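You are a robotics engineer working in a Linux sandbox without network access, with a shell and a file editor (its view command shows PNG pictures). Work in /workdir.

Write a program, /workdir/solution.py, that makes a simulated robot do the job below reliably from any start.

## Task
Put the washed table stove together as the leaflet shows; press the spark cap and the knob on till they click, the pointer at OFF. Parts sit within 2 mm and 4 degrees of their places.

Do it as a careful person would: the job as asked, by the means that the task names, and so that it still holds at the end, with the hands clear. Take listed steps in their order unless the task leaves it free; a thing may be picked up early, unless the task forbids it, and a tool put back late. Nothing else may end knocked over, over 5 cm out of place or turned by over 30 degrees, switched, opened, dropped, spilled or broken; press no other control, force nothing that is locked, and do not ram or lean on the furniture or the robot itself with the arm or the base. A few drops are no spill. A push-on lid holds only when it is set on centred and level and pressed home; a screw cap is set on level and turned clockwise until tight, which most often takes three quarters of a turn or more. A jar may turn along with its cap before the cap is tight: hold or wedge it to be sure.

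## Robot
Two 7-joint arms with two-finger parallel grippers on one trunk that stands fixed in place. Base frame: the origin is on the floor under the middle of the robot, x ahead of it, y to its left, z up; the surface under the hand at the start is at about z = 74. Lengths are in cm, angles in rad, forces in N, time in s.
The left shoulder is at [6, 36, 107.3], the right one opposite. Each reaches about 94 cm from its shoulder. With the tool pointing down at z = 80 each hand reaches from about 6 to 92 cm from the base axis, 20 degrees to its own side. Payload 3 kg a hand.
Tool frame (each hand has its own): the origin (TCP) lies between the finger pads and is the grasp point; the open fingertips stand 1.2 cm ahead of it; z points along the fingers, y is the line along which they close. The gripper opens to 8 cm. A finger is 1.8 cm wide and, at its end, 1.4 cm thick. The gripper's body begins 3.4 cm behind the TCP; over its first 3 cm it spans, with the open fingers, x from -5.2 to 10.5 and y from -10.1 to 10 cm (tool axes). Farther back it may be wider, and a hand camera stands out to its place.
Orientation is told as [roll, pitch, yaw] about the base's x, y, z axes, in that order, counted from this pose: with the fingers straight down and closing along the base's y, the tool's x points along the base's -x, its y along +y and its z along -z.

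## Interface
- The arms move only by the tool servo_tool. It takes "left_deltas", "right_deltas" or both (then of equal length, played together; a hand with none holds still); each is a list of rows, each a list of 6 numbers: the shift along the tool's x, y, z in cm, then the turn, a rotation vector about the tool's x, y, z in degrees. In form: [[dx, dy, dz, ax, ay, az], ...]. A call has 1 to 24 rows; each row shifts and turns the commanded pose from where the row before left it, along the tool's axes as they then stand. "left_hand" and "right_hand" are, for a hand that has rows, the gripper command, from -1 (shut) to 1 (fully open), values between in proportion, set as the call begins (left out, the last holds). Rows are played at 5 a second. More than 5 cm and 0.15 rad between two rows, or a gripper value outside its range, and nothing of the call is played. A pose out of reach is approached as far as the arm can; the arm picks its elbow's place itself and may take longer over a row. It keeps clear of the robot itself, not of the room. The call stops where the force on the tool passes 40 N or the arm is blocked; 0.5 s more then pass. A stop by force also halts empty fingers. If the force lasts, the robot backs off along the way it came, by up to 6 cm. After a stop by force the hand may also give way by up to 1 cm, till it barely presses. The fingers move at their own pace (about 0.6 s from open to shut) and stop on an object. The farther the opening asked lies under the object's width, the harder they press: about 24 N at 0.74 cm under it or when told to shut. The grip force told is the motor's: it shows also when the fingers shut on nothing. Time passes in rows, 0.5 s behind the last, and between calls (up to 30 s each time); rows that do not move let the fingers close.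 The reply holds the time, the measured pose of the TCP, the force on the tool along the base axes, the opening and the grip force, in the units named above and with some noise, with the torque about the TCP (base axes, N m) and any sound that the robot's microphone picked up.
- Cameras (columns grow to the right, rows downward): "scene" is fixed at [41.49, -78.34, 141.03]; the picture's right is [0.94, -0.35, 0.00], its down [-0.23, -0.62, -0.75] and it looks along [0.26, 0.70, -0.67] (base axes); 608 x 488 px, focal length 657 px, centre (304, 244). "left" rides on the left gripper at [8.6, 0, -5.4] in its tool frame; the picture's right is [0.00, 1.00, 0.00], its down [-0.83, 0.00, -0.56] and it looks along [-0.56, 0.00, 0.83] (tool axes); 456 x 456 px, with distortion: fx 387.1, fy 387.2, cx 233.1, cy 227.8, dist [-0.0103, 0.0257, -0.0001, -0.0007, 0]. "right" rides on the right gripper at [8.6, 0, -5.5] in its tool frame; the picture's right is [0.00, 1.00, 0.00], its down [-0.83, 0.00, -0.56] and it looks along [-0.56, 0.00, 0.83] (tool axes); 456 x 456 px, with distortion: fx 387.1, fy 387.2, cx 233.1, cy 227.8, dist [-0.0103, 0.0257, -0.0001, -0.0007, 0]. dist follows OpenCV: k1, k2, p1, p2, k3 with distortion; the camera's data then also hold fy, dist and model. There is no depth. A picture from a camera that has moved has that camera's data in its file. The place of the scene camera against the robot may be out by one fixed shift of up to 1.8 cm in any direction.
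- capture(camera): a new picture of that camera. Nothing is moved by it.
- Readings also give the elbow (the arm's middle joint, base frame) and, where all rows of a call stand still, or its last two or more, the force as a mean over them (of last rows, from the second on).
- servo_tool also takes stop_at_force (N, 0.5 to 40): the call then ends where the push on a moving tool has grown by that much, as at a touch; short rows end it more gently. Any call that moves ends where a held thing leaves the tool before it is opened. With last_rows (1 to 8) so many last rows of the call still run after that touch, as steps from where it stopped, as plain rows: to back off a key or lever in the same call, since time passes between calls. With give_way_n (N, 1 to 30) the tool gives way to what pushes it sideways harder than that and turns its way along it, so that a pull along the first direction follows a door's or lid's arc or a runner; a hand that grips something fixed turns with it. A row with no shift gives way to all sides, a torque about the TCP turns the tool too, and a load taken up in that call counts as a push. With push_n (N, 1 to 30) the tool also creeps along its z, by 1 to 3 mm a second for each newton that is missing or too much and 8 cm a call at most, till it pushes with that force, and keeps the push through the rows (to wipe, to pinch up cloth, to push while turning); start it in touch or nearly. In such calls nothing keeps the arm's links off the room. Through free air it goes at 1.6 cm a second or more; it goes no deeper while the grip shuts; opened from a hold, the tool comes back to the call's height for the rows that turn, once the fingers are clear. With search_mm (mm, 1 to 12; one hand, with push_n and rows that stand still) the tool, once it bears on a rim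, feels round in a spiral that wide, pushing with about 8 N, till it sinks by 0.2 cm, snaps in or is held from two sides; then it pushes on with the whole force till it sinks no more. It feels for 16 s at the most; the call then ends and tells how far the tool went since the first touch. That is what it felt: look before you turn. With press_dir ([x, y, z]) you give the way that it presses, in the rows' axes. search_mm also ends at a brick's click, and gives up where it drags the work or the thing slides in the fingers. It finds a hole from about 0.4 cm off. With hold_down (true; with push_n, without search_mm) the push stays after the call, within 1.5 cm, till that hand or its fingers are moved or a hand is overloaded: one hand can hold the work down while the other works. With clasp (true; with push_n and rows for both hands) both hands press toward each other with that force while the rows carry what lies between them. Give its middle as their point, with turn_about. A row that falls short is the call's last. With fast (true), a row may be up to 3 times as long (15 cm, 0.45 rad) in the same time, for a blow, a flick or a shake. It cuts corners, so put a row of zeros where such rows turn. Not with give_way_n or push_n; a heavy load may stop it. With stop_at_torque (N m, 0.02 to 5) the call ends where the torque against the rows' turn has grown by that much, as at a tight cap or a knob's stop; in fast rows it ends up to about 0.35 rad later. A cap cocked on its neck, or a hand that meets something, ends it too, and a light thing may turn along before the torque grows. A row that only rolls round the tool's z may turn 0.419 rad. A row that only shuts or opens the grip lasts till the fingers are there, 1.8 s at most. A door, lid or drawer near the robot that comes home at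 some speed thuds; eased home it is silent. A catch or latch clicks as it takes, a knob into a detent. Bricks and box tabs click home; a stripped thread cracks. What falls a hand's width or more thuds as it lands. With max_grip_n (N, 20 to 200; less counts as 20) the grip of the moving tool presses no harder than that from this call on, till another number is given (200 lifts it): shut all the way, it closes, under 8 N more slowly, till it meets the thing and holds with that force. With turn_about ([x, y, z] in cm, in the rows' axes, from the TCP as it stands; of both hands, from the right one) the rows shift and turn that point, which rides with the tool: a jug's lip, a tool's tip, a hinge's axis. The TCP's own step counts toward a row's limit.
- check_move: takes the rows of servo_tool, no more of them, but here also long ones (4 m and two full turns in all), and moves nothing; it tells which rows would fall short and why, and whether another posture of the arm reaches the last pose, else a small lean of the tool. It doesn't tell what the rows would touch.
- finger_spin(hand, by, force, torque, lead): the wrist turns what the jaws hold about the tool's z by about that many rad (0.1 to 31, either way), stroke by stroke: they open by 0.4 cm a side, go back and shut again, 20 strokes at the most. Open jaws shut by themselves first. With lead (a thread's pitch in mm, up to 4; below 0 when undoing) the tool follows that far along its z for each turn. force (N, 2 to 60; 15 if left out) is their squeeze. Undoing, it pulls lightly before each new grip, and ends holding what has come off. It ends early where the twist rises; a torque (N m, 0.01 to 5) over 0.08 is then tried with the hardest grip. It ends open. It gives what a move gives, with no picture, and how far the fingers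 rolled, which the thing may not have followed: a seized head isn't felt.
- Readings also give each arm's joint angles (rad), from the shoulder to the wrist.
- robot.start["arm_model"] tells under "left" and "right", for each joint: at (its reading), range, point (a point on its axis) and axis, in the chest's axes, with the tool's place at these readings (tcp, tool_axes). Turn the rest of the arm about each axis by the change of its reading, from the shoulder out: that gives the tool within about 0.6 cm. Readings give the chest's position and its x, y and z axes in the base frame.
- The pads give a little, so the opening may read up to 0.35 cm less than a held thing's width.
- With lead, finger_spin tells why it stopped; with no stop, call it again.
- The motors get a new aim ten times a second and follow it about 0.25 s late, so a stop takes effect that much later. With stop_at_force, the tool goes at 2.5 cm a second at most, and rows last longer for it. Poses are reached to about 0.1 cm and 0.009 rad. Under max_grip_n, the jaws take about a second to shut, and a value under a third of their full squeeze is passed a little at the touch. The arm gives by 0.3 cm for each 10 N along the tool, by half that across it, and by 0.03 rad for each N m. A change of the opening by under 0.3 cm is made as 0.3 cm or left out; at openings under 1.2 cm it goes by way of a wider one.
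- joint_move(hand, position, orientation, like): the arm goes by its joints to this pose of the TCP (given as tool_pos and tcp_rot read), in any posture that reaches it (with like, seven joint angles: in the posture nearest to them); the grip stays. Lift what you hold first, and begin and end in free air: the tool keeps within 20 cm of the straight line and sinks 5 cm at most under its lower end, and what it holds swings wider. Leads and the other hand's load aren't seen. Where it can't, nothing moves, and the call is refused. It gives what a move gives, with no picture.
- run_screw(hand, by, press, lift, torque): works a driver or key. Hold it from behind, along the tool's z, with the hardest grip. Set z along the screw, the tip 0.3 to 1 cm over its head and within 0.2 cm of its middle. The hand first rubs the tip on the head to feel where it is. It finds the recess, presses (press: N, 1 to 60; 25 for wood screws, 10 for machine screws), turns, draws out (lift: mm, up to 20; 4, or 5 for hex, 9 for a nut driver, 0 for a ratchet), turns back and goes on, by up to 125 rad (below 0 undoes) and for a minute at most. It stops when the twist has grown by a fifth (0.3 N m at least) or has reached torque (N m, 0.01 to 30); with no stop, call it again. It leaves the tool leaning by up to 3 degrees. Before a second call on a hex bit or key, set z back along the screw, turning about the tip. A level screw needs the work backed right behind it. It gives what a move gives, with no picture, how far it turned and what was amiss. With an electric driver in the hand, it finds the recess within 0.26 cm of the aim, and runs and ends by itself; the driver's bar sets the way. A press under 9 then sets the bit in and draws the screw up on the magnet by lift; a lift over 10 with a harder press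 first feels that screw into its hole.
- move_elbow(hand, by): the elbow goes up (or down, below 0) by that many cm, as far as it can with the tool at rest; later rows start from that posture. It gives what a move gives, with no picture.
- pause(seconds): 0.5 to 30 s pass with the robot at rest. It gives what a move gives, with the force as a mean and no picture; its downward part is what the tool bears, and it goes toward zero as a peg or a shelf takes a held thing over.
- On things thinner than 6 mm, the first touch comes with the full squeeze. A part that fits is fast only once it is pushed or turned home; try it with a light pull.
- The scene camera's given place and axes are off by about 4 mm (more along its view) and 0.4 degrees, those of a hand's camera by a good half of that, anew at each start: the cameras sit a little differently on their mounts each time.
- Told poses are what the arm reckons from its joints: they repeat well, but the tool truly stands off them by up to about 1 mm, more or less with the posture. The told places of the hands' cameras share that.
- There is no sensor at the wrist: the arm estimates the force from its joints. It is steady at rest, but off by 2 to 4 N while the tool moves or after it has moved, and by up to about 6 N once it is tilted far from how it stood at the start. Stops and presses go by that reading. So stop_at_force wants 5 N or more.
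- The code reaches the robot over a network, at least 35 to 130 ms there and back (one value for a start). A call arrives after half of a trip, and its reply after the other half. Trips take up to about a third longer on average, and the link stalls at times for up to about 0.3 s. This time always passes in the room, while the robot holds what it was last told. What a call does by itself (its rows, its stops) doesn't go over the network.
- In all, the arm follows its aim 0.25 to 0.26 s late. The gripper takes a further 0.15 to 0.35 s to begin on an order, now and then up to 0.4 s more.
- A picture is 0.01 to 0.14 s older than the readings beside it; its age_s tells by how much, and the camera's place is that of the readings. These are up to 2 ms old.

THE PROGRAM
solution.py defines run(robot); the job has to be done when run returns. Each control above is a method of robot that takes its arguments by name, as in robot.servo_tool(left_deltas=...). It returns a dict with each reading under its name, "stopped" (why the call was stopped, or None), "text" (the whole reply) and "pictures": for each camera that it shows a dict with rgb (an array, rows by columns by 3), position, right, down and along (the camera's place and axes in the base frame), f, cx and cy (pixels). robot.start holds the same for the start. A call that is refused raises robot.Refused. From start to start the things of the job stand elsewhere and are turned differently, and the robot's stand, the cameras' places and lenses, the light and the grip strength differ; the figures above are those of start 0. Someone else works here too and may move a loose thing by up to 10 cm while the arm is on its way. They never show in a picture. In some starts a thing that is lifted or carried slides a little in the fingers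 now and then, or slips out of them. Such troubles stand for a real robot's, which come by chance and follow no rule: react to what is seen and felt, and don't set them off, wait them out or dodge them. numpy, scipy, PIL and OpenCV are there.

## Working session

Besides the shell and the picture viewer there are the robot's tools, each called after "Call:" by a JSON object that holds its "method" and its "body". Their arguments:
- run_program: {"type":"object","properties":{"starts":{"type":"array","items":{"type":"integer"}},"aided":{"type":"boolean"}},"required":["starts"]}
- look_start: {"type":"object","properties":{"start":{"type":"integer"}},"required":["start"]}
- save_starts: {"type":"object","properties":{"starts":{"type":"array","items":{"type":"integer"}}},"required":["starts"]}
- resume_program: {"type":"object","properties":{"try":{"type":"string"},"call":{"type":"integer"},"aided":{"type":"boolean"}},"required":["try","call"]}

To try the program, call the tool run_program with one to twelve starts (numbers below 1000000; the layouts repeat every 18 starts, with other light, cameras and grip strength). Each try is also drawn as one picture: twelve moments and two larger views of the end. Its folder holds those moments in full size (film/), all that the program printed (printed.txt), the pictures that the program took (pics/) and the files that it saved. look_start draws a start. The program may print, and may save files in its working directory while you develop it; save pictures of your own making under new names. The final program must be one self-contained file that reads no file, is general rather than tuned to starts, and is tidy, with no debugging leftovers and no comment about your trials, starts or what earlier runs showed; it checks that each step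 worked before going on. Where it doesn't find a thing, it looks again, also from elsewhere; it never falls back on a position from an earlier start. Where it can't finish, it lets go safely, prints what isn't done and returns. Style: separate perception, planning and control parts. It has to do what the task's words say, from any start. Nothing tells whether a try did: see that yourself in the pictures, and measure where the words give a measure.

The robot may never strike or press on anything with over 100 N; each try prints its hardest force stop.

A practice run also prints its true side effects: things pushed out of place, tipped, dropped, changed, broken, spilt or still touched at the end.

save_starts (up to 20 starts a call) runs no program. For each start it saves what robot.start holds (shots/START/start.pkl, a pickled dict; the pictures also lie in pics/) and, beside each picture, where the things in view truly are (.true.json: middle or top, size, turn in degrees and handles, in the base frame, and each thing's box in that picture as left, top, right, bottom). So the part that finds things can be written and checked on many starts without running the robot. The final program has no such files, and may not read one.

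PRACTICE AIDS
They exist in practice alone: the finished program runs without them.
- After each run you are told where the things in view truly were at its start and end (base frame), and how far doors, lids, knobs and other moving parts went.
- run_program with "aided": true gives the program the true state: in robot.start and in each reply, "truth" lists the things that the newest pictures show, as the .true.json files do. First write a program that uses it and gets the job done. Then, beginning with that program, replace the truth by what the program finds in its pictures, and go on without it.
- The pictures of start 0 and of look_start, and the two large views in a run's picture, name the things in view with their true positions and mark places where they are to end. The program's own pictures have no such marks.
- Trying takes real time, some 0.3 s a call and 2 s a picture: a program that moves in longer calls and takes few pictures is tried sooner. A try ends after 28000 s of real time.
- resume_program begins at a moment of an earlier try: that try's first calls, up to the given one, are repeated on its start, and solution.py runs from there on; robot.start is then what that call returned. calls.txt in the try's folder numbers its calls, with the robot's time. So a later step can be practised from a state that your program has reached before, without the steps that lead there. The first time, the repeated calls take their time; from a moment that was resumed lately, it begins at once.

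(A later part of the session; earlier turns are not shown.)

View /workdir/dev/scenes1.png

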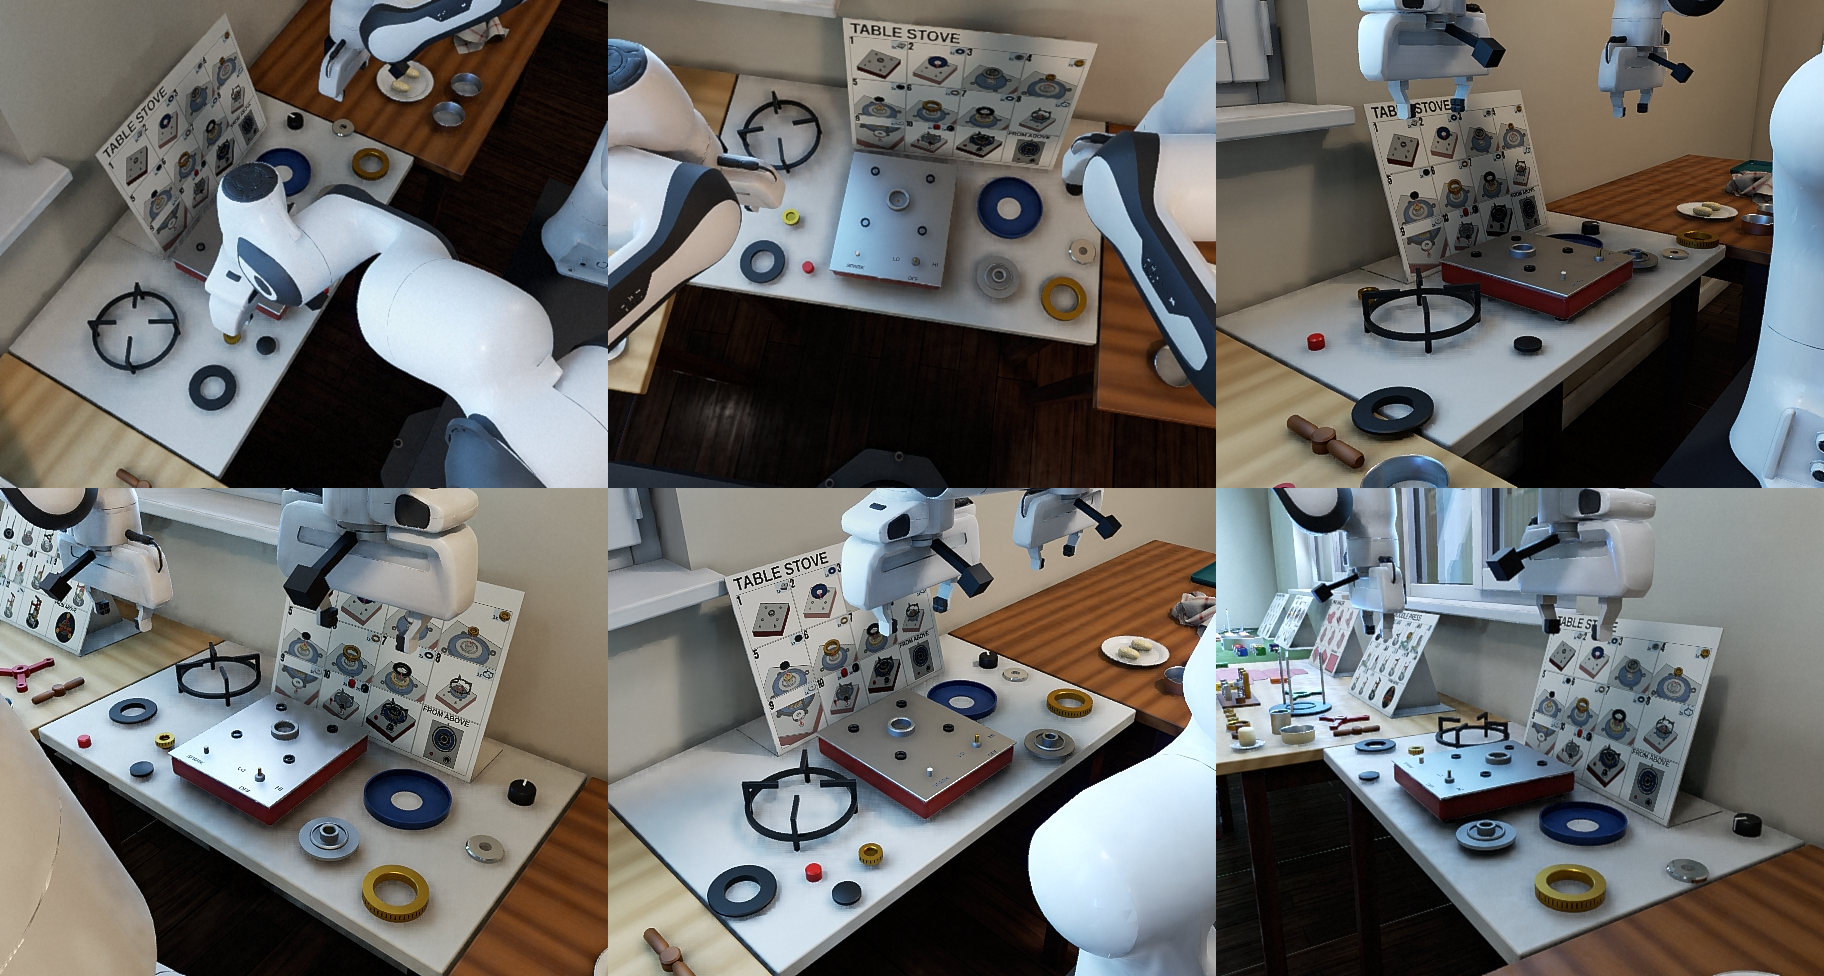

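View /workdir/dev/scenes2.png

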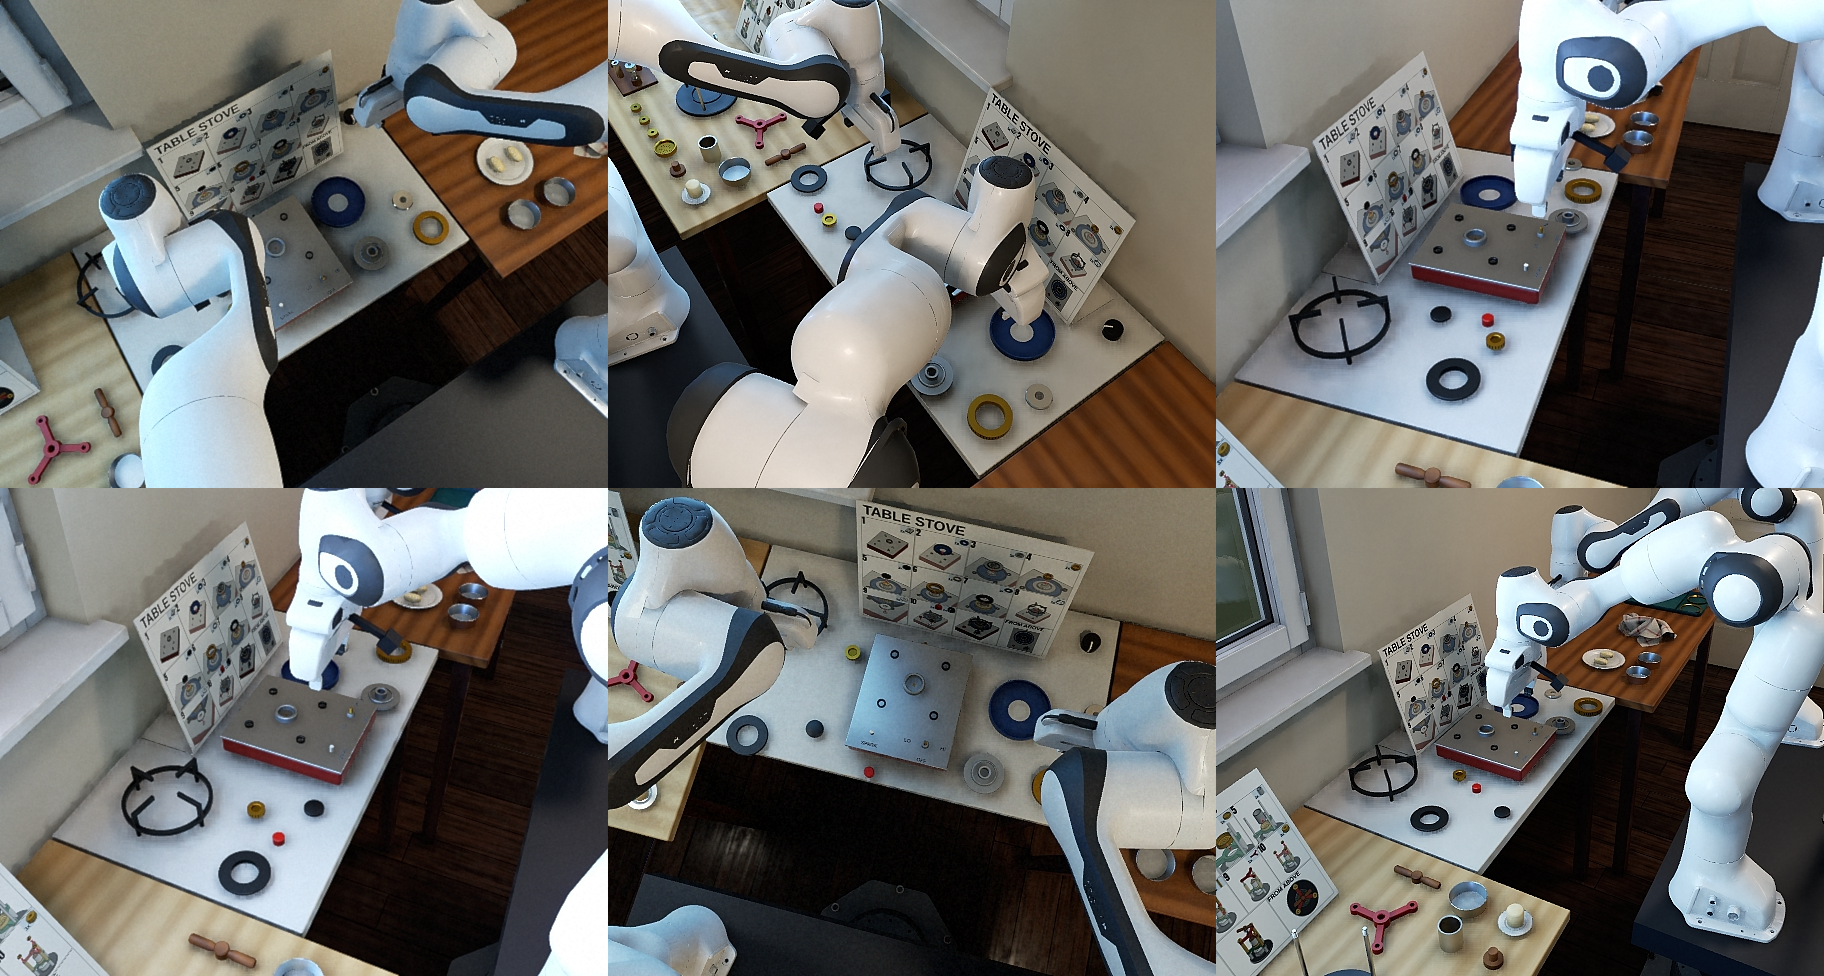

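```bash
cd /workdir; cat > dev/lib0.py <<'E'
import numpy as np, cv2, pickle, json
from scipy.spatial.transform import Rotation as Rot
R0=np.diag([-1.,1.,-1.])
def rot_of(rpy): return Rot.from_euler('xyz',rpy).as_matrix()@R0
def down(yaw=0,pitch=0,roll=0): return Rot.from_euler('z',yaw,degrees=True).as_matrix()@Rot.from_euler('xy',[roll,pitch],degrees=True).as_matrix()@R0
CAM=np.array([8.6,0,-5.45]); ALONG=np.array([-0.562,0,0.827])
class Bot:
    def __init__(s,robot):
        s.r=robot; s.last=robot.start; s.shots=[]
    def pose(s,h): return np.array(s.last[h+'_tool_pos']),rot_of(s.last[h+'_tcp_rot'])
    def rows(s,h,way,step=3.5,turn=0.13):
        p,R=s.pose(h); out=[]
        for q,Q in way:
            q=np.array(q,float); Q=R if Q is None else Q
            rv=Rot.from_matrix(R.T@Q).as_rotvec()
            n=max(1,int(np.ceil(max(np.linalg.norm(q-p)/step,np.linalg.norm(rv)/turn))))
            d=(q-p)/n; dR=Rot.from_rotvec(rv/n).as_matrix()
            for i in range(n):
                out.append([float(x) for x in (*(R.T@d),*np.degrees(rv/n))]); R=R@dR
            p=q
        return out
    def go(s,h,way,grip=None,step=3.5,turn=0.13,**kw):
        rows=s.rows(h,way,step,turn)
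        for i in range(0,len(rows),24):
            a={h+'_deltas':rows[i:i+24]}
            if grip is not None: a[h+'_hand']=grip
            s.last=s.r.servo_tool(**a,**kw)
            if s.last['stopped']: print('STOP',s.last['stopped']); break
        return s.last
    def still(s,h,n,grip=None,**kw):
        a={h+'_deltas':[[0]*6]*n}
        if grip is not None: a[h+'_hand']=grip
        s.last=s.r.servo_tool(**a,**kw); return s.last
    def shot(s,cam,name):
        rep=s.r.capture(camera=cam); p=rep['pictures'][cam]
        pickle.dump(dict(pic=p,rep={k:v for k,v in rep.items() if k!='pictures'}),open(name+'.pkl','wb'))
        cv2.imwrite(name+'.png',p['rgb'][:,:,::-1]); return rep
    def look(s,h,at,R,dist):
        return np.array(at)-R@ALONG*dist-R@CAM,R
    def show(s,h,tag=''):
        l=s.last; print(tag,'t',l.get('time_s'),l[h+'_tool_pos'],l[h+'_tcp_rot'],'F',l[h+'_ft_force'],'M',l[h+'_moment'],'w',l[h+'_grip_width'],l[h+'_grasp_force'],l['stopped'],[v for k,v in l.items() if 'sound' in k])
E
cat > dev/e1.py <<'E'
def run(robot):
    b=Bot(robot)
    T={t['name']:t for t in robot.start['truth']} if isinstance(robot.start['truth'],list) else robot.start['truth']
    print(T['stove leaflet'])
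    c=np.array(T['stove leaflet']['centre']); st=np.array(T['table stove']['centre'])
    b.go('left',[([52,35,110],down())])
    print(b.last['text']); print(b.last.keys(), b.last['pictures'].keys())
    lean=np.radians(20); up=np.array([np.sin(lean),0,np.cos(lean)]); c0=c+[-1,0,0]
    R=down(0,-30)
    b.go('right',[b.look('right',c0,R,42)]); b.show('right'); rep=b.shot('right','leaf_all'); print(rep['text'])
    k=0
    for r,u in enumerate([7,-1,-8]):
        for y in ([15,5,-5,-15] if r%2==0 else [-15,-5,5,15]):
            p,R=b.look('right',c0+up*u+[0,y,0],down(0,-30 if r<2 else -20),19)
            b.go('right',[(p,R)]); print(np.round(p,2)); b.show('right'); b.shot('right',f'leaf_{r}_{y}')
E
cat dev/lib0.py dev/e1.py > solution.py
```

```text
(no output)
```

Call:
{"method": "run_program", "body": {"starts": [0], "aided": true}}

```text
start 0: the program ran to its end; ended at 22 s after 27 calls; force stops 0; side effects: none; picture: runs/002_start0/film.png
truly, at the start (base frame, cm): blue spill dish middle [73.1, -25.1, 74.7], turned -96.0 degrees; burner body middle [57.6, -26.2, 75.4], turned -134.0 degrees; small brass crown middle [66.2, 13.8, 75.0], turned -85.0 degrees; small flame disc middle [60.0, 11.3, 74.6], turned 5.0 degrees; large brass crown middle [60.5, -39.5, 74.7], turned 108.0 degrees; black flame ring middle [58.9, 28.3, 74.5], turned -32.0 degrees; pan support middle [80.3, 24.2, 77.0], turned 87.0 degrees; chrome bezel middle [77.0, -38.7, 74.3], turned -82.0 degrees; stove knob middle [83.7, -39.4, 75.1], turned 99.0 degrees; red spark cap middle [52.5, 1.2, 74.8], turned 92.0 degrees; table stove middle [68.5, -4.0, 77.5], turned -90.0 degrees; stove leaflet middle [91.4, -12.0, 88.7], turned -90.0 degrees
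truly, at the end (base frame, cm): blue spill dish middle [73.1, -25.1, 74.7], turned -96.0 degrees; burner body middle [57.6, -26.2, 75.4], turned -134.0 degrees; small brass crown middle [66.2, 13.8, 75.0], turned -85.0 degrees; small flame disc middle [60.0, 11.3, 74.6], turned 5.0 degrees; large brass crown middle [60.5, -39.5, 74.7], turned 108.0 degrees; black flame ring middle [58.9, 28.3, 74.5], turned -32.0 degrees; pan support middle [80.3, 24.2, 77.0], turned 87.0 degrees; chrome bezel middle [77.0, -38.7, 74.3], turned -82.0 degrees; stove knob middle [83.7, -39.4, 75.1], turned 99.0 degrees; red spark cap middle [52.5, 1.2, 74.8], turned 92.0 degrees; stove leaflet middle [91.4, -12.0, 88.7], turned -90.0 degrees; table stove middle [68.5, -4.0, 77.5], turned -90.0 degrees; steel noodle bowl middle [46.8, 45.3, 75.4], turned -90.0 degrees; dough roll middle [36.3, 45.3, 76.4], turned -90.0 degrees; steel barrel middle [44.8, 54.8, 76.6], turned -90.0 degrees; dough saucer middle [36.3, 45.3, 74.6], turned 90.0 degrees
ght_grasp_force: 0.1
right_joint angles: [0.059, -0.03, 0.028, 2.112, 0.0, 1.061, 0.087]
right_elbow: [13.3, -35.3, 139.1]
left joints allow a turn about the tool's z of: [3.84, -2.094]
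chest position: [-0.01, -0.03, 107.32]
chest axes: [[1.0, 0.0, 0.0], [0.0, 1.0, 0.0002], [0.0, -0.0002, 1.0]]
dict_keys(['stopped', 'text', 'time_s', 'left_tool_pos', 'left_tcp_rot', 'left_ft_force', 'left_moment', 'left_grip_width', 'left_grasp_force', 'left_joint angles', 'left_elbow', 'right_tool_pos', 'right_tcp_rot', 'right_ft_force', 'right_moment', 'right_grip_width', 'right_grasp_force', 'right_joint angles', 'right_elbow', "left joints allow a turn about the tool's z of", 'chest position', 'chest axes', 'truth', 'pictures']) dict_keys([])
 t 3.7 [62.71, -12.04, 106.59] [-0.002, -0.52, 0.0] F [1.3, -1.3, 0.8] M [-0.11, -0.21, 0.05] w 8.01 0.1 None []
taken
[ 85.86   3.   103.13]
 t 6.4 [85.45, 2.68, 103.15] [0.002, -0.529, -0.002] F [1.2, -0.6, 2.9] M [-0.15, -0.01, -0.01] w 8.01 0.1 None []
[ 85.86  -7.   103.13]
 t 7.8 [85.81, -6.93, 103.17] [0.005, -0.525, 0.0] F [0.9, 0.9, 1.6] M [-0.36, -0.02, -0.2] w 8.01 0.2 None []
[ 85.86 -17.   103.13]
 t 9.8 [85.95, -17.02, 103.27] [-0.007, -0.522, 0.002] F [0.7, -0.2, -0.4] M [0.0, -0.05, 0.0] w 8.01 0.1 None []
[ 85.86 -27.   103.13]
 t 11.1 [85.82, -27.1, 103.07] [0.002, -0.527, -0.002] F [2.2, -0.4, -2.1] M [-0.11, -0.1, 0.02] w 8.01 0.0 None []
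[ 83.13 -27.    95.61]
 t 12.3 [83.11, -26.89, 95.78] [-0.004, -0.52, 0.0] F [0.8, 1.2, -0.2] M [-0.16, -0.36, -0.26] w 8.01 0.1 None []
[ 83.13 -17.    95.61]
 t 13.6 [83.11, -17.06, 95.49] [0.003, -0.524, 0.002] F [2.0, -0.8, -0.8] M [-0.1, -0.01, -0.08] w 8.01 0.1 None []
[83.13 -7.   95.61]
 t 15.8 [83.16, -7.05, 95.63] [0.0, -0.522, 0.002] F [2.2, -0.1, -0.1] M [-0.15, 0.02, 0.0] w 8.01 0.2 None []
[83.13  3.   95.61]
 t 17.2 [83.11, 3.04, 95.58] [-0.002, -0.522, 0.003] F [1.2, 0.3, -0.4] M [-0.14, -0.05, -0.13] w 8.01 0.0 None []
[82.2   3.   90.12]
 t 18.2 [82.23, 2.92, 90.19] [0.002, -0.358, -0.008] F [0.8, 0.3, -1.5] M [-0.16, -0.27, -0.1] w 8.01 0.2 None []
[82.2  -7.   90.12]
 t 19.4 [82.21, -6.9, 90.11] [0.002, -0.342, 0.005] F [1.0, -1.5, -0.1] M [-0.04, -0.21, -0.14] w 8.01 0.1 None []
[ 82.2  -17.    90.12]
 t 20.6 [82.22, -17.02, 90.12] [-0.002, -0.351, -0.002] F [0.8, 0.1, 1.3] M [-0.13, -0.13, 0.01] w 8.01 0.1 None []
[ 82.2  -27.    90.12]
 t 21.9 [82.19, -27.14, 90.14] [-0.002, -0.351, -0.003] F [-0.2, -0.4, -1.3] M [-0.09, -0.29, -0.03] w 8.01 0.2 None []
```

```bash
cd /workdir; ls runs/002_start0 runs/002_start0/*/ | head -70; head -30 runs/002_start0/printed.txt | cut -c1-200; cat > dev/mont.py <<'E'
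import sys,cv2,numpy as np
def mont(ims,cols,out=None,scale=1):
    ims=[cv2.imread(i) if isinstance(i,str) else i for i in ims]
    if scale!=1: ims=[cv2.resize(i,None,fx=scale,fy=scale,interpolation=cv2.INTER_CUBIC if scale>1 else cv2.INTER_AREA) for i in ims]
    h=max(i.shape[0] for i in ims); w=max(i.shape[1] for i in ims); rows=-(-len(ims)//cols)
    W=np.zeros((rows*h,cols*w,3),np.uint8)
    for k,i in enumerate(ims): W[k//cols*h:k//cols*h+i.shape[0],k%cols*w:k%cols*w+i.shape[1]]=i
    if out: cv2.imwrite(out,W)
    return W
if __name__=='__main__':
    mont(sys.argv[4:],int(sys.argv[2]),sys.argv[1],float(sys.argv[3]))
E
cd runs/002_start0; python3 -c "
import sys; sys.path.insert(0,'/workdir/dev')
from mont import *
import glob,os
d='.' if os.path.exists('leaf_all.png') else 'files'
ims=[cv2.rotate(cv2.imread(f'{d}/leaf_{r}_{y}.png'),cv2.ROTATE_180) for r in range(3) for y in [15,5,-5,-15]]
mont(ims,4,'/workdir/dev/leaf.png')
"
```

```text
runs/002_start0:
calls.txt
film
film.png
leaf_0_-15.pkl
leaf_0_-15.png
leaf_0_-5.pkl
leaf_0_-5.png
leaf_0_15.pkl
leaf_0_15.png
leaf_0_5.pkl
leaf_0_5.png
leaf_1_-15.pkl
leaf_1_-15.png
leaf_1_-5.pkl
leaf_1_-5.png
leaf_1_15.pkl
leaf_1_15.png
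leaf_1_5.pkl
leaf_1_5.png
leaf_2_-15.pkl
leaf_2_-15.png
leaf_2_-5.pkl
leaf_2_-5.png
leaf_2_15.pkl
leaf_2_15.png
leaf_2_5.pkl
leaf_2_5.png
leaf_all.pkl
leaf_all.png
pics
printed.txt
solution.py

runs/002_start0/film/:
00_0s.png
01_0s.png
02_6s.png
03_6s.png
04_6s.png
05_12s.png
06_12s.png
07_18s.png
08_18s.png
09_18s.png
10_22s.png
11_22s.png

runs/002_start0/pics/:
000_left.json
000_left.png
000_right.json
000_right.png
000_scene.json
000_scene.png
003_right.json
003_right.png
006_right.json
006_right.png
008_right.json
008_right.png
010_right.json
010_right.png
012_right.json
012_right.png
015_right.json
015_right.png
017_right.json
017_right.png
019_right.json
{'name': 'stove leaflet', 'centre': [91.4, -12.0, 88.7], 'size': [42.0, 12.6, 29.3], 'yaw': -90.0, 'tilt': 0, 'foot_top_z': [74.0, 103.3]}
time_s: 1.9
left_tool_pos: [51.93, 34.92, 110.04]
left_tcp_rot: [-0.003, 0.0, 0.004]
left_ft_force: [-1.1, -0.6, 1.1]
left_moment: [0.07, -0.25, 0.03]
left_grip_width: 8.01
left_grasp_force: 0.0
left_joint angles: [0.187, -0.291, -0.154, 2.307, -0.044, 1.122, 0.063]
left_elbow: [4.97, 37.51, 139.9]
right_tool_pos: [59.39, -31.28, 106.82]
right_tcp_rot: [0.0, 0.002, 0.0]
right_ft_force: [1.3, 0.0, 0.3]
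right_moment: [0.0, -0.01, -0.03]
right_grip_width: 8.01
right_grasp_force: 0.1
right_joint angles: [0.059, -0.03, 0.028, 2.112, 0.0, 1.061, 0.087]
right_elbow: [13.3, -35.3, 139.1]
left joints allow a turn about the tool's z of: [3.84, -2.094]
chest position: [-0.01, -0.03, 107.32]
chest axes: [[1.0, 0.0, 0.0], [0.0, 1.0, 0.0002], [0.0, -0.0002, 1.0]]
dict_keys(['stopped', 'text', 'time_s', 'left_tool_pos', 'left_tcp_rot', 'left_ft_force', 'left_moment', 'left_grip_width', 'left_grasp_force', 'left_joint angles', 'left_elbow', 'right_tool_pos', 'ri
 t 3.7 [62.71, -12.04, 106.59] [-0.002, -0.52, 0.0] F [1.3, -1.3, 0.8] M [-0.11, -0.21, 0.05] w 8.01 0.1 None []
taken
[ 85.86   3.   103.13]
 t 6.4 [85.45, 2.68, 103.15] [0.002, -0.529, -0.002] F [1.2, -0.6, 2.9] M [-0.15, -0.01, -0.01] w 8.01 0.1 None []
[ 85.86  -7.   103.13]
 t 7.8 [85.81, -6.93, 103.17] [0.005, -0.525, 0.0] F [0.9, 0.9, 1.6] M [-0.36, -0.02, -0.2] w 8.01 0.2 None []
[ 85.86 -17.   103.13]
 t 9.8 [85.95, -17.02, 103.27] [-0.007, -0.522, 0.002] F [0.7, -0.2, -0.4] M [0.0, -0.05, 0.0] w 8.01 0.1 None []
```

View /workdir/dev/leaf.png

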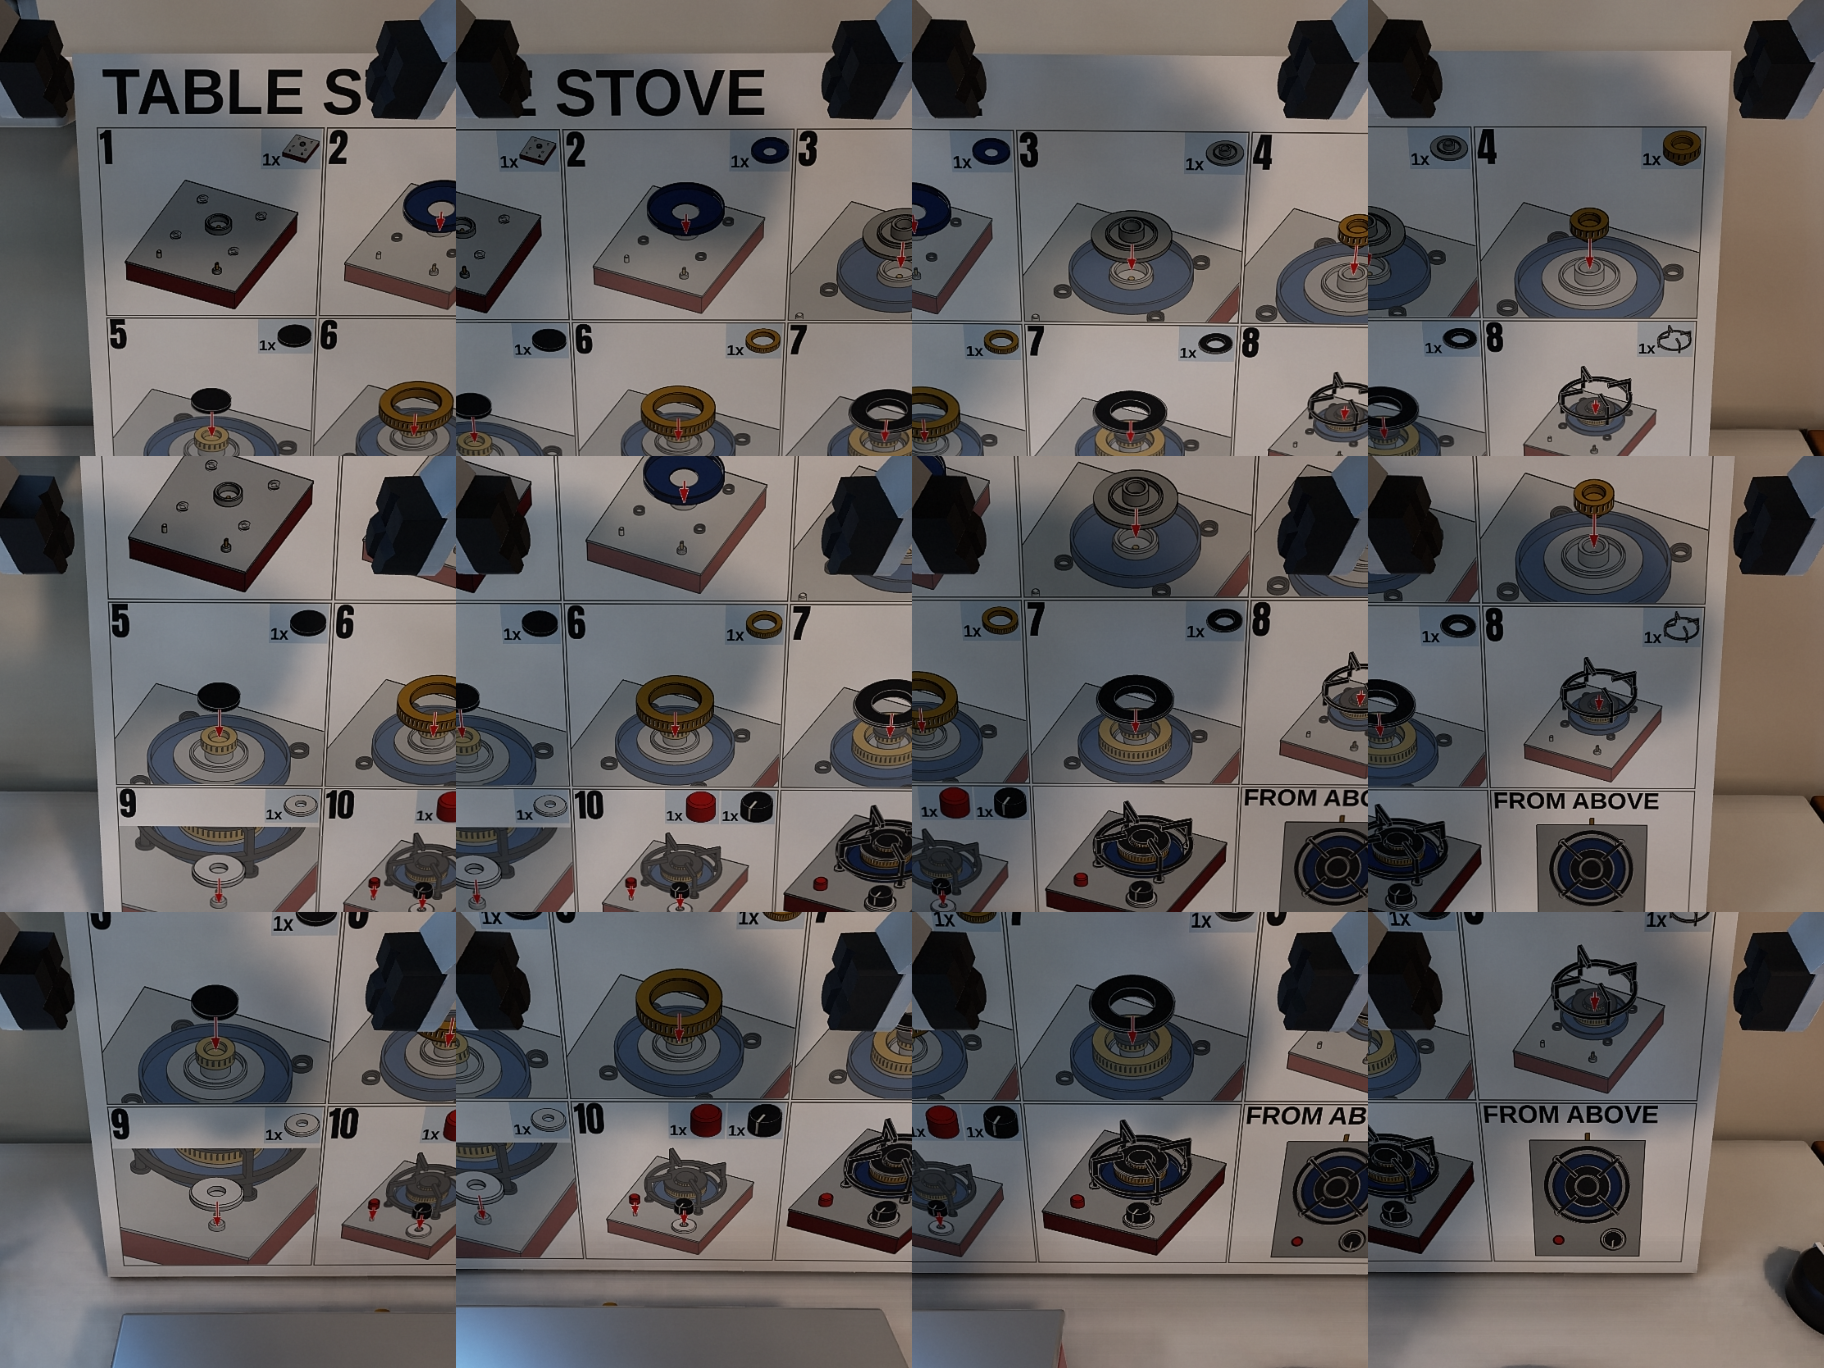

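```bash
cd /workdir; cat > dev/e2.py <<'E'
def run(robot):
    b=Bot(robot)
    T={t['name']:np.array(t['centre']) for t in robot.start['truth']}
    st=T['table stove']
    def view(h,name,at,yaw,pitch,dist,via=True):
        p,R=b.look(h,at,down(yaw,pitch),dist)
        c,_=b.pose(h); zt=max(c[2],p[2],88)
        b.go(h,[([c[0],c[1],zt],None),([p[0],p[1],zt],R),(p,R)]); b.still(h,2); b.show(h,name); b.shot(h,name)
    b.go('left',[([50,40,105],down())])
    for n,k,d in [('burner body','body',15),('large brass crown','lcrown',15),('chrome bezel','bezel',14),('stove knob','knob',14),('blue spill dish','dish',19)]:
        view('right',k+'_a',T[n],0,30,d); view('right',k+'_b',T[n],0,-28,d+2)
    top=st*[1,1,0]+[0,0,78.5]
    for i,(yaw,pitch,d) in enumerate([(0,30,30),(0,0,30),(45,0,28),(-45,0,28),(90,10,28),(0,-30,28)]):
        view('right',f'stove_{i}',top,yaw,pitch,d)
    view('right','collar_a',top+[3,0,1],0,30,14); view('right','collar_b',top+[3,0,1],0,-30,15)
    view('right','spindle_a',top+[-9,-5,1],0,30,14); view('right','spindle_b',top+[-9,-5,1],0,-35,13); view('right','spindle_c',top+[-9,-5,1],80,-35,13)
    view('right','stem_b',top+[-9,6,1],0,-35,13)
    b.go('right',[([55,-35,100],down())])
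    for n,k,d in [('red spark cap','cap',14),('small flame disc','disc',14),('small brass crown','scrown',14),('black flame ring','ring',15),('pan support','pan',24)]:
        view('left',k+'_a',T[n],0,30,d); view('left',k+'_b',T[n],0,-32,d+1)
    view('left','pan_c',T['pan support'],40,-25,24)
    for i,(yaw,pitch,d) in enumerate([(0,30,30),(0,0,30),(45,0,28),(-45,0,28),(-90,10,28),(0,-30,28)]):
        view('left',f'stoveL_{i}',top,yaw,pitch,d)
E
cat dev/lib0.py dev/e2.py > solution.py
```

```text
(no output)
```

Call:
{"method": "run_program", "body": {"starts": [0], "aided": true}}

```text
start 0: the program ran to its end; ended at 171 s after 119 calls; force stops 1, the hardest at 85 N; side effects: none; picture: runs/003_start0/film.png
truly, at the start (base frame, cm): blue spill dish middle [73.1, -25.1, 74.7], turned -96.0 degrees; burner body middle [57.6, -26.2, 75.4], turned -134.0 degrees; small brass crown middle [66.2, 13.8, 75.0], turned -85.0 degrees; small flame disc middle [60.0, 11.3, 74.6], turned 5.0 degrees; large brass crown middle [60.5, -39.5, 74.7], turned 108.0 degrees; black flame ring middle [58.9, 28.3, 74.5], turned -32.0 degrees; pan support middle [80.3, 24.2, 77.0], turned 87.0 degrees; chrome bezel middle [77.0, -38.7, 74.3], turned -82.0 degrees; stove knob middle [83.7, -39.4, 75.1], turned 99.0 degrees; red spark cap middle [52.5, 1.2, 74.8], turned 92.0 degrees; table stove middle [68.5, -4.0, 77.5], turned -90.0 degrees; stove leaflet middle [91.4, -12.0, 88.7], turned -90.0 degrees
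truly, at the end (base frame, cm): blue spill dish middle [73.1, -25.1, 74.7], turned -96.0 degrees; burner body middle [57.6, -26.2, 75.4], turned -134.0 degrees; small brass crown middle [66.2, 13.8, 75.0], turned -85.0 degrees; small flame disc middle [60.0, 11.3, 74.6], turned 5.0 degrees; large brass crown middle [63.0, -37.7, 74.7], turned 107.0 degrees; black flame ring middle [58.9, 28.3, 74.5], turned -32.0 degrees; pan support middle [80.3, 24.2, 77.0], turned 87.0 degrees; chrome bezel middle [77.0, -38.7, 74.3], turned -82.0 degrees; stove knob middle [83.7, -39.4, 75.1], turned 99.0 degrees; red spark cap middle [52.5, 1.2, 74.8], turned 92.0 degrees; table stove middle [68.5, -4.0, 77.5], turned -90.0 degrees; stove leaflet middle [91.4, -12.0, 88.7], turned -90.0 degrees
.4] M [-0.07, -0.29, -0.02] w 8.01 0.1 None []
spindle_c t 90.0 [59.19, -10.98, 84.56] [0.002, -0.613, 1.395] F [1.4, 0.8, -0.4] M [-0.25, 0.24, -0.16] w 8.01 0.2 None []
stem_b t 94.3 [57.5, 2.03, 84.57] [-0.007, -0.615, 0.003] F [2.8, 0.2, -1.8] M [-0.45, -0.09, -0.06] w 8.01 0.1 None []
STOP stopped in row 21 (left hand): the force on the tool passed its limit at 85 N (the readings are from after the stop); the commanded pose is now the measured one
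cap_a t 103.2 [56.15, 1.15, 80.56] [0.005, 0.527, -0.002] F [0.0, -1.1, 2.3] M [0.0, -0.21, 0.0] w 8.01 0.1 None []
cap_b t 107.8 [48.94, 1.21, 80.81] [-0.002, -0.558, 0.0] F [-1.4, 1.6, 1.0] M [-0.14, -0.04, -0.07] w 8.01 0.1 None []
disc_a t 112.3 [63.81, 11.26, 80.38] [-0.037, 0.518, -0.028] F [-7.8, 4.3, 22.0] M [-0.93, -0.13, -0.27] w 7.93 0.0 None []
disc_b t 116.9 [56.36, 11.27, 80.54] [-0.002, -0.56, 0.007] F [-1.9, 3.8, 19.8] M [-0.95, -0.13, -0.19] w 7.93 0.1 None []
scrown_a t 121.5 [69.83, 13.91, 79.15] [0.042, 0.527, 0.024] F [-0.6, -1.0, 1.9] M [0.03, -0.29, -0.1] w 8.01 0.1 None []
scrown_b t 126.1 [62.68, 13.76, 81.01] [0.005, -0.555, 0.0] F [0.3, -0.9, 2.1] M [0.13, 0.02, -0.01] w 8.01 0.1 None []
ring_a t 130.4 [62.54, 28.36, 80.46] [-0.005, 0.522, -0.007] F [0.0, -1.2, 3.0] M [0.09, -0.25, -0.19] w 8.01 0.1 None []
ring_b t 135.3 [54.47, 28.24, 80.92] [0.0, -0.557, 0.004] F [-0.3, 0.4, 1.6] M [-0.16, 0.05, -0.1] w 8.01 0.1 None []
pan_a t 140.1 [78.25, 24.89, 91.83] [0.002, 0.338, 0.002] F [0.5, -0.5, 2.1] M [0.17, -0.17, -0.11] w 8.01 0.1 None []
pan_b t 144.0 [67.63, 24.18, 86.96] [0.0, -0.56, -0.002] F [1.0, 0.7, 2.1] M [-0.02, 0.21, -0.1] w 8.01 0.0 None []
pan_c t 147.2 [72.22, 17.41, 88.07] [-0.002, -0.436, 0.701] F [-1.1, 2.2, 0.6] M [-0.14, -0.02, -0.17] w 8.01 0.0 None []
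stoveL_0 t 151.2 [71.3, 1.78, 99.36] [0.073, 0.269, 0.201] F [-0.9, 0.2, 2.9] M [-0.13, -0.1, -0.1] w 8.01 0.0 None []
stoveL_1 t 154.3 [60.22, -3.96, 97.92] [-0.003, 0.0, 0.0] F [-1.0, -0.1, 1.9] M [0.05, 0.0, -0.03] w 8.01 0.1 None []
stoveL_2 t 158.0 [63.46, -9.06, 96.16] [0.003, 0.0, 0.78] F [0.6, 0.3, 2.3] M [-0.02, -0.04, -0.13] w 8.01 0.0 None []
stoveL_3 t 162.6 [63.48, 1.01, 96.19] [-0.003, -0.002, -0.778] F [-0.8, -0.3, 0.6] M [0.03, -0.21, -0.1] w 8.01 0.1 None []
stoveL_4 t 165.9 [68.44, -0.07, 97.28] [0.002, 0.174, -1.573] F [-0.5, -0.7, 2.1] M [-0.13, -0.18, -0.1] w 8.01 0.0 None []
stoveL_5 t 171.0 [53.45, -3.89, 90.23] [0.0, -0.526, 0.0] F [0.9, 0.9, 2.0] M [-0.08, 0.14, -0.06] w 8.01 0.0 None []
```

```bash
cd /workdir/runs/003_start0; head -24 printed.txt | cut -c1-120; python3 -c "
import sys; sys.path.insert(0,'/workdir/dev')
from mont import *
R=lambda n:cv2.rotate(cv2.imread(n+'.png'),cv2.ROTATE_180)
mont([R(k+'_'+v) for v in 'ab' for k in ['body','lcrown','bezel','knob']],4,'/workdir/dev/m1.png')
mont([R(k+'_'+v) for v in 'ab' for k in ['dish','scrown','disc','ring']],4,'/workdir/dev/m2.png')
mont([R(k) for k in ['pan_a','pan_b','pan_c','cap_b','collar_a','collar_b','spindle_a','spindle_b','spindle_c','stem_b','stove_0','stove_1']],4,'/workdir/dev/m3.png')
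"
```

```text
body_a t 6.4 [61.16, -26.22, 81.34] [-0.005, 0.522, -0.005] F [0.7, -2.2, 2.1] M [0.2, -0.02, 0.12] w 8.01 0.0 None []
body_b t 10.7 [52.69, -26.19, 82.58] [0.004, -0.487, -0.002] F [2.1, 0.4, -0.3] M [-0.13, 0.07, -0.05] w 8.01 0.1 None [
lcrown_a t 15.4 [64.2, -39.44, 80.63] [-0.005, 0.522, 0.002] F [0.8, -0.7, -0.1] M [0.0, 0.13, 0.18] w 8.01 0.0 None []
lcrown_b t 19.6 [55.65, -39.52, 81.84] [0.002, -0.489, -0.003] F [-0.1, -0.4, -0.1] M [-0.05, -0.27, 0.01] w 8.01 0.1 No
bezel_a t 23.5 [77.71, -38.8, 87.97] [0.005, 0.405, 0.002] F [2.6, -0.5, 0.3] M [-0.01, 0.17, 0.27] w 8.01 0.0 None []
bezel_b t 27.5 [72.97, -38.73, 80.98] [-0.002, -0.487, 0.004] F [1.3, -1.8, 0.9] M [-0.01, 0.08, 0.13] w 8.01 0.1 None [
knob_a t 31.0 [82.58, -39.22, 88.06] [-0.002, 0.179, -0.004] F [0.5, 0.0, 1.4] M [-0.17, -0.02, 0.16] w 8.01 0.1 None []
knob_b t 34.6 [79.65, -39.44, 81.85] [-0.003, -0.483, 0.0] F [-0.1, 0.1, 0.6] M [-0.12, -0.14, -0.11] w 8.01 0.1 None []
dish_a t 38.3 [76.55, -26.35, 88.0] [0.002, 0.433, 0.004] F [0.9, 0.3, 0.0] M [-0.12, 0.24, 0.06] w 8.01 0.0 None []
dish_b t 42.3 [64.69, -25.07, 83.74] [0.004, -0.487, -0.002] F [1.6, -0.2, 0.9] M [-0.22, 0.14, 0.04] w 8.01 0.1 None []
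stove_0 t 46.9 [70.4, -6.19, 99.36] [-0.002, 0.416, 0.002] F [1.4, -2.2, 0.1] M [0.07, 0.1, 0.14] w 8.01 0.0 None []
stove_1 t 50.2 [60.23, -4.0, 97.83] [0.0, 0.002, -0.005] F [1.3, -1.1, -0.2] M [-0.03, -0.09, -0.04] w 8.01 0.0 None []
stove_2 t 53.5 [63.44, -9.05, 96.28] [-0.002, 0.004, 0.789] F [0.9, -1.4, 1.2] M [-0.07, 0.0, 0.01] w 8.01 0.1 None []
stove_3 t 58.1 [63.44, 1.06, 96.23] [0.002, -0.002, -0.784] F [2.0, -1.2, -0.5] M [-0.05, 0.09, -0.1] w 8.01 0.0 None []
stove_4 t 63.8 [68.52, -7.97, 97.09] [-0.002, 0.174, 1.569] F [2.2, -0.5, -0.9] M [-0.19, -0.07, -0.08] w 8.01 0.0 None 
stove_5 t 68.5 [53.42, -3.94, 90.29] [0.002, -0.522, -0.002] F [1.2, -0.4, 0.0] M [-0.04, -0.12, -0.13] w 8.01 0.0 None 
collar_a t 72.0 [71.97, -4.06, 90.31] [0.002, 0.368, 0.002] F [1.7, -0.3, 2.4] M [-0.03, 0.0, 0.13] w 8.01 0.0 None []
collar_b t 75.9 [68.1, -3.97, 85.58] [-0.003, -0.522, -0.002] F [1.3, 0.8, 0.5] M [-0.23, -0.08, 0.14] w 8.01 0.1 None [
spindle_a t 79.8 [63.17, -9.02, 84.44] [0.004, 0.52, 0.004] F [0.8, -0.8, 1.0] M [0.08, 0.06, 0.24] w 8.01 0.1 None []
spindle_b t 84.0 [57.54, -9.03, 84.6] [-0.002, -0.606, 0.001] F [1.2, -0.7, -0.4] M [-0.07, -0.29, -0.02] w 8.01 0.1 Non
spindle_c t 90.0 [59.19, -10.98, 84.56] [0.002, -0.613, 1.395] F [1.4, 0.8, -0.4] M [-0.25, 0.24, -0.16] w 8.01 0.2 None
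stem_b t 94.3 [57.5, 2.03, 84.57] [-0.007, -0.615, 0.003] F [2.8, 0.2, -1.8] M [-0.45, -0.09, -0.06] w 8.01 0.1 None []
STOP stopped in row 21 (left hand): the force on the tool passed its limit at 85 N (the readings are from after the stop
cap_a t 103.2 [56.15, 1.15, 80.56] [0.005, 0.527, -0.002] F [0.0, -1.1, 2.3] M [0.0, -0.21, 0.0] w 8.01 0.1 None []
```

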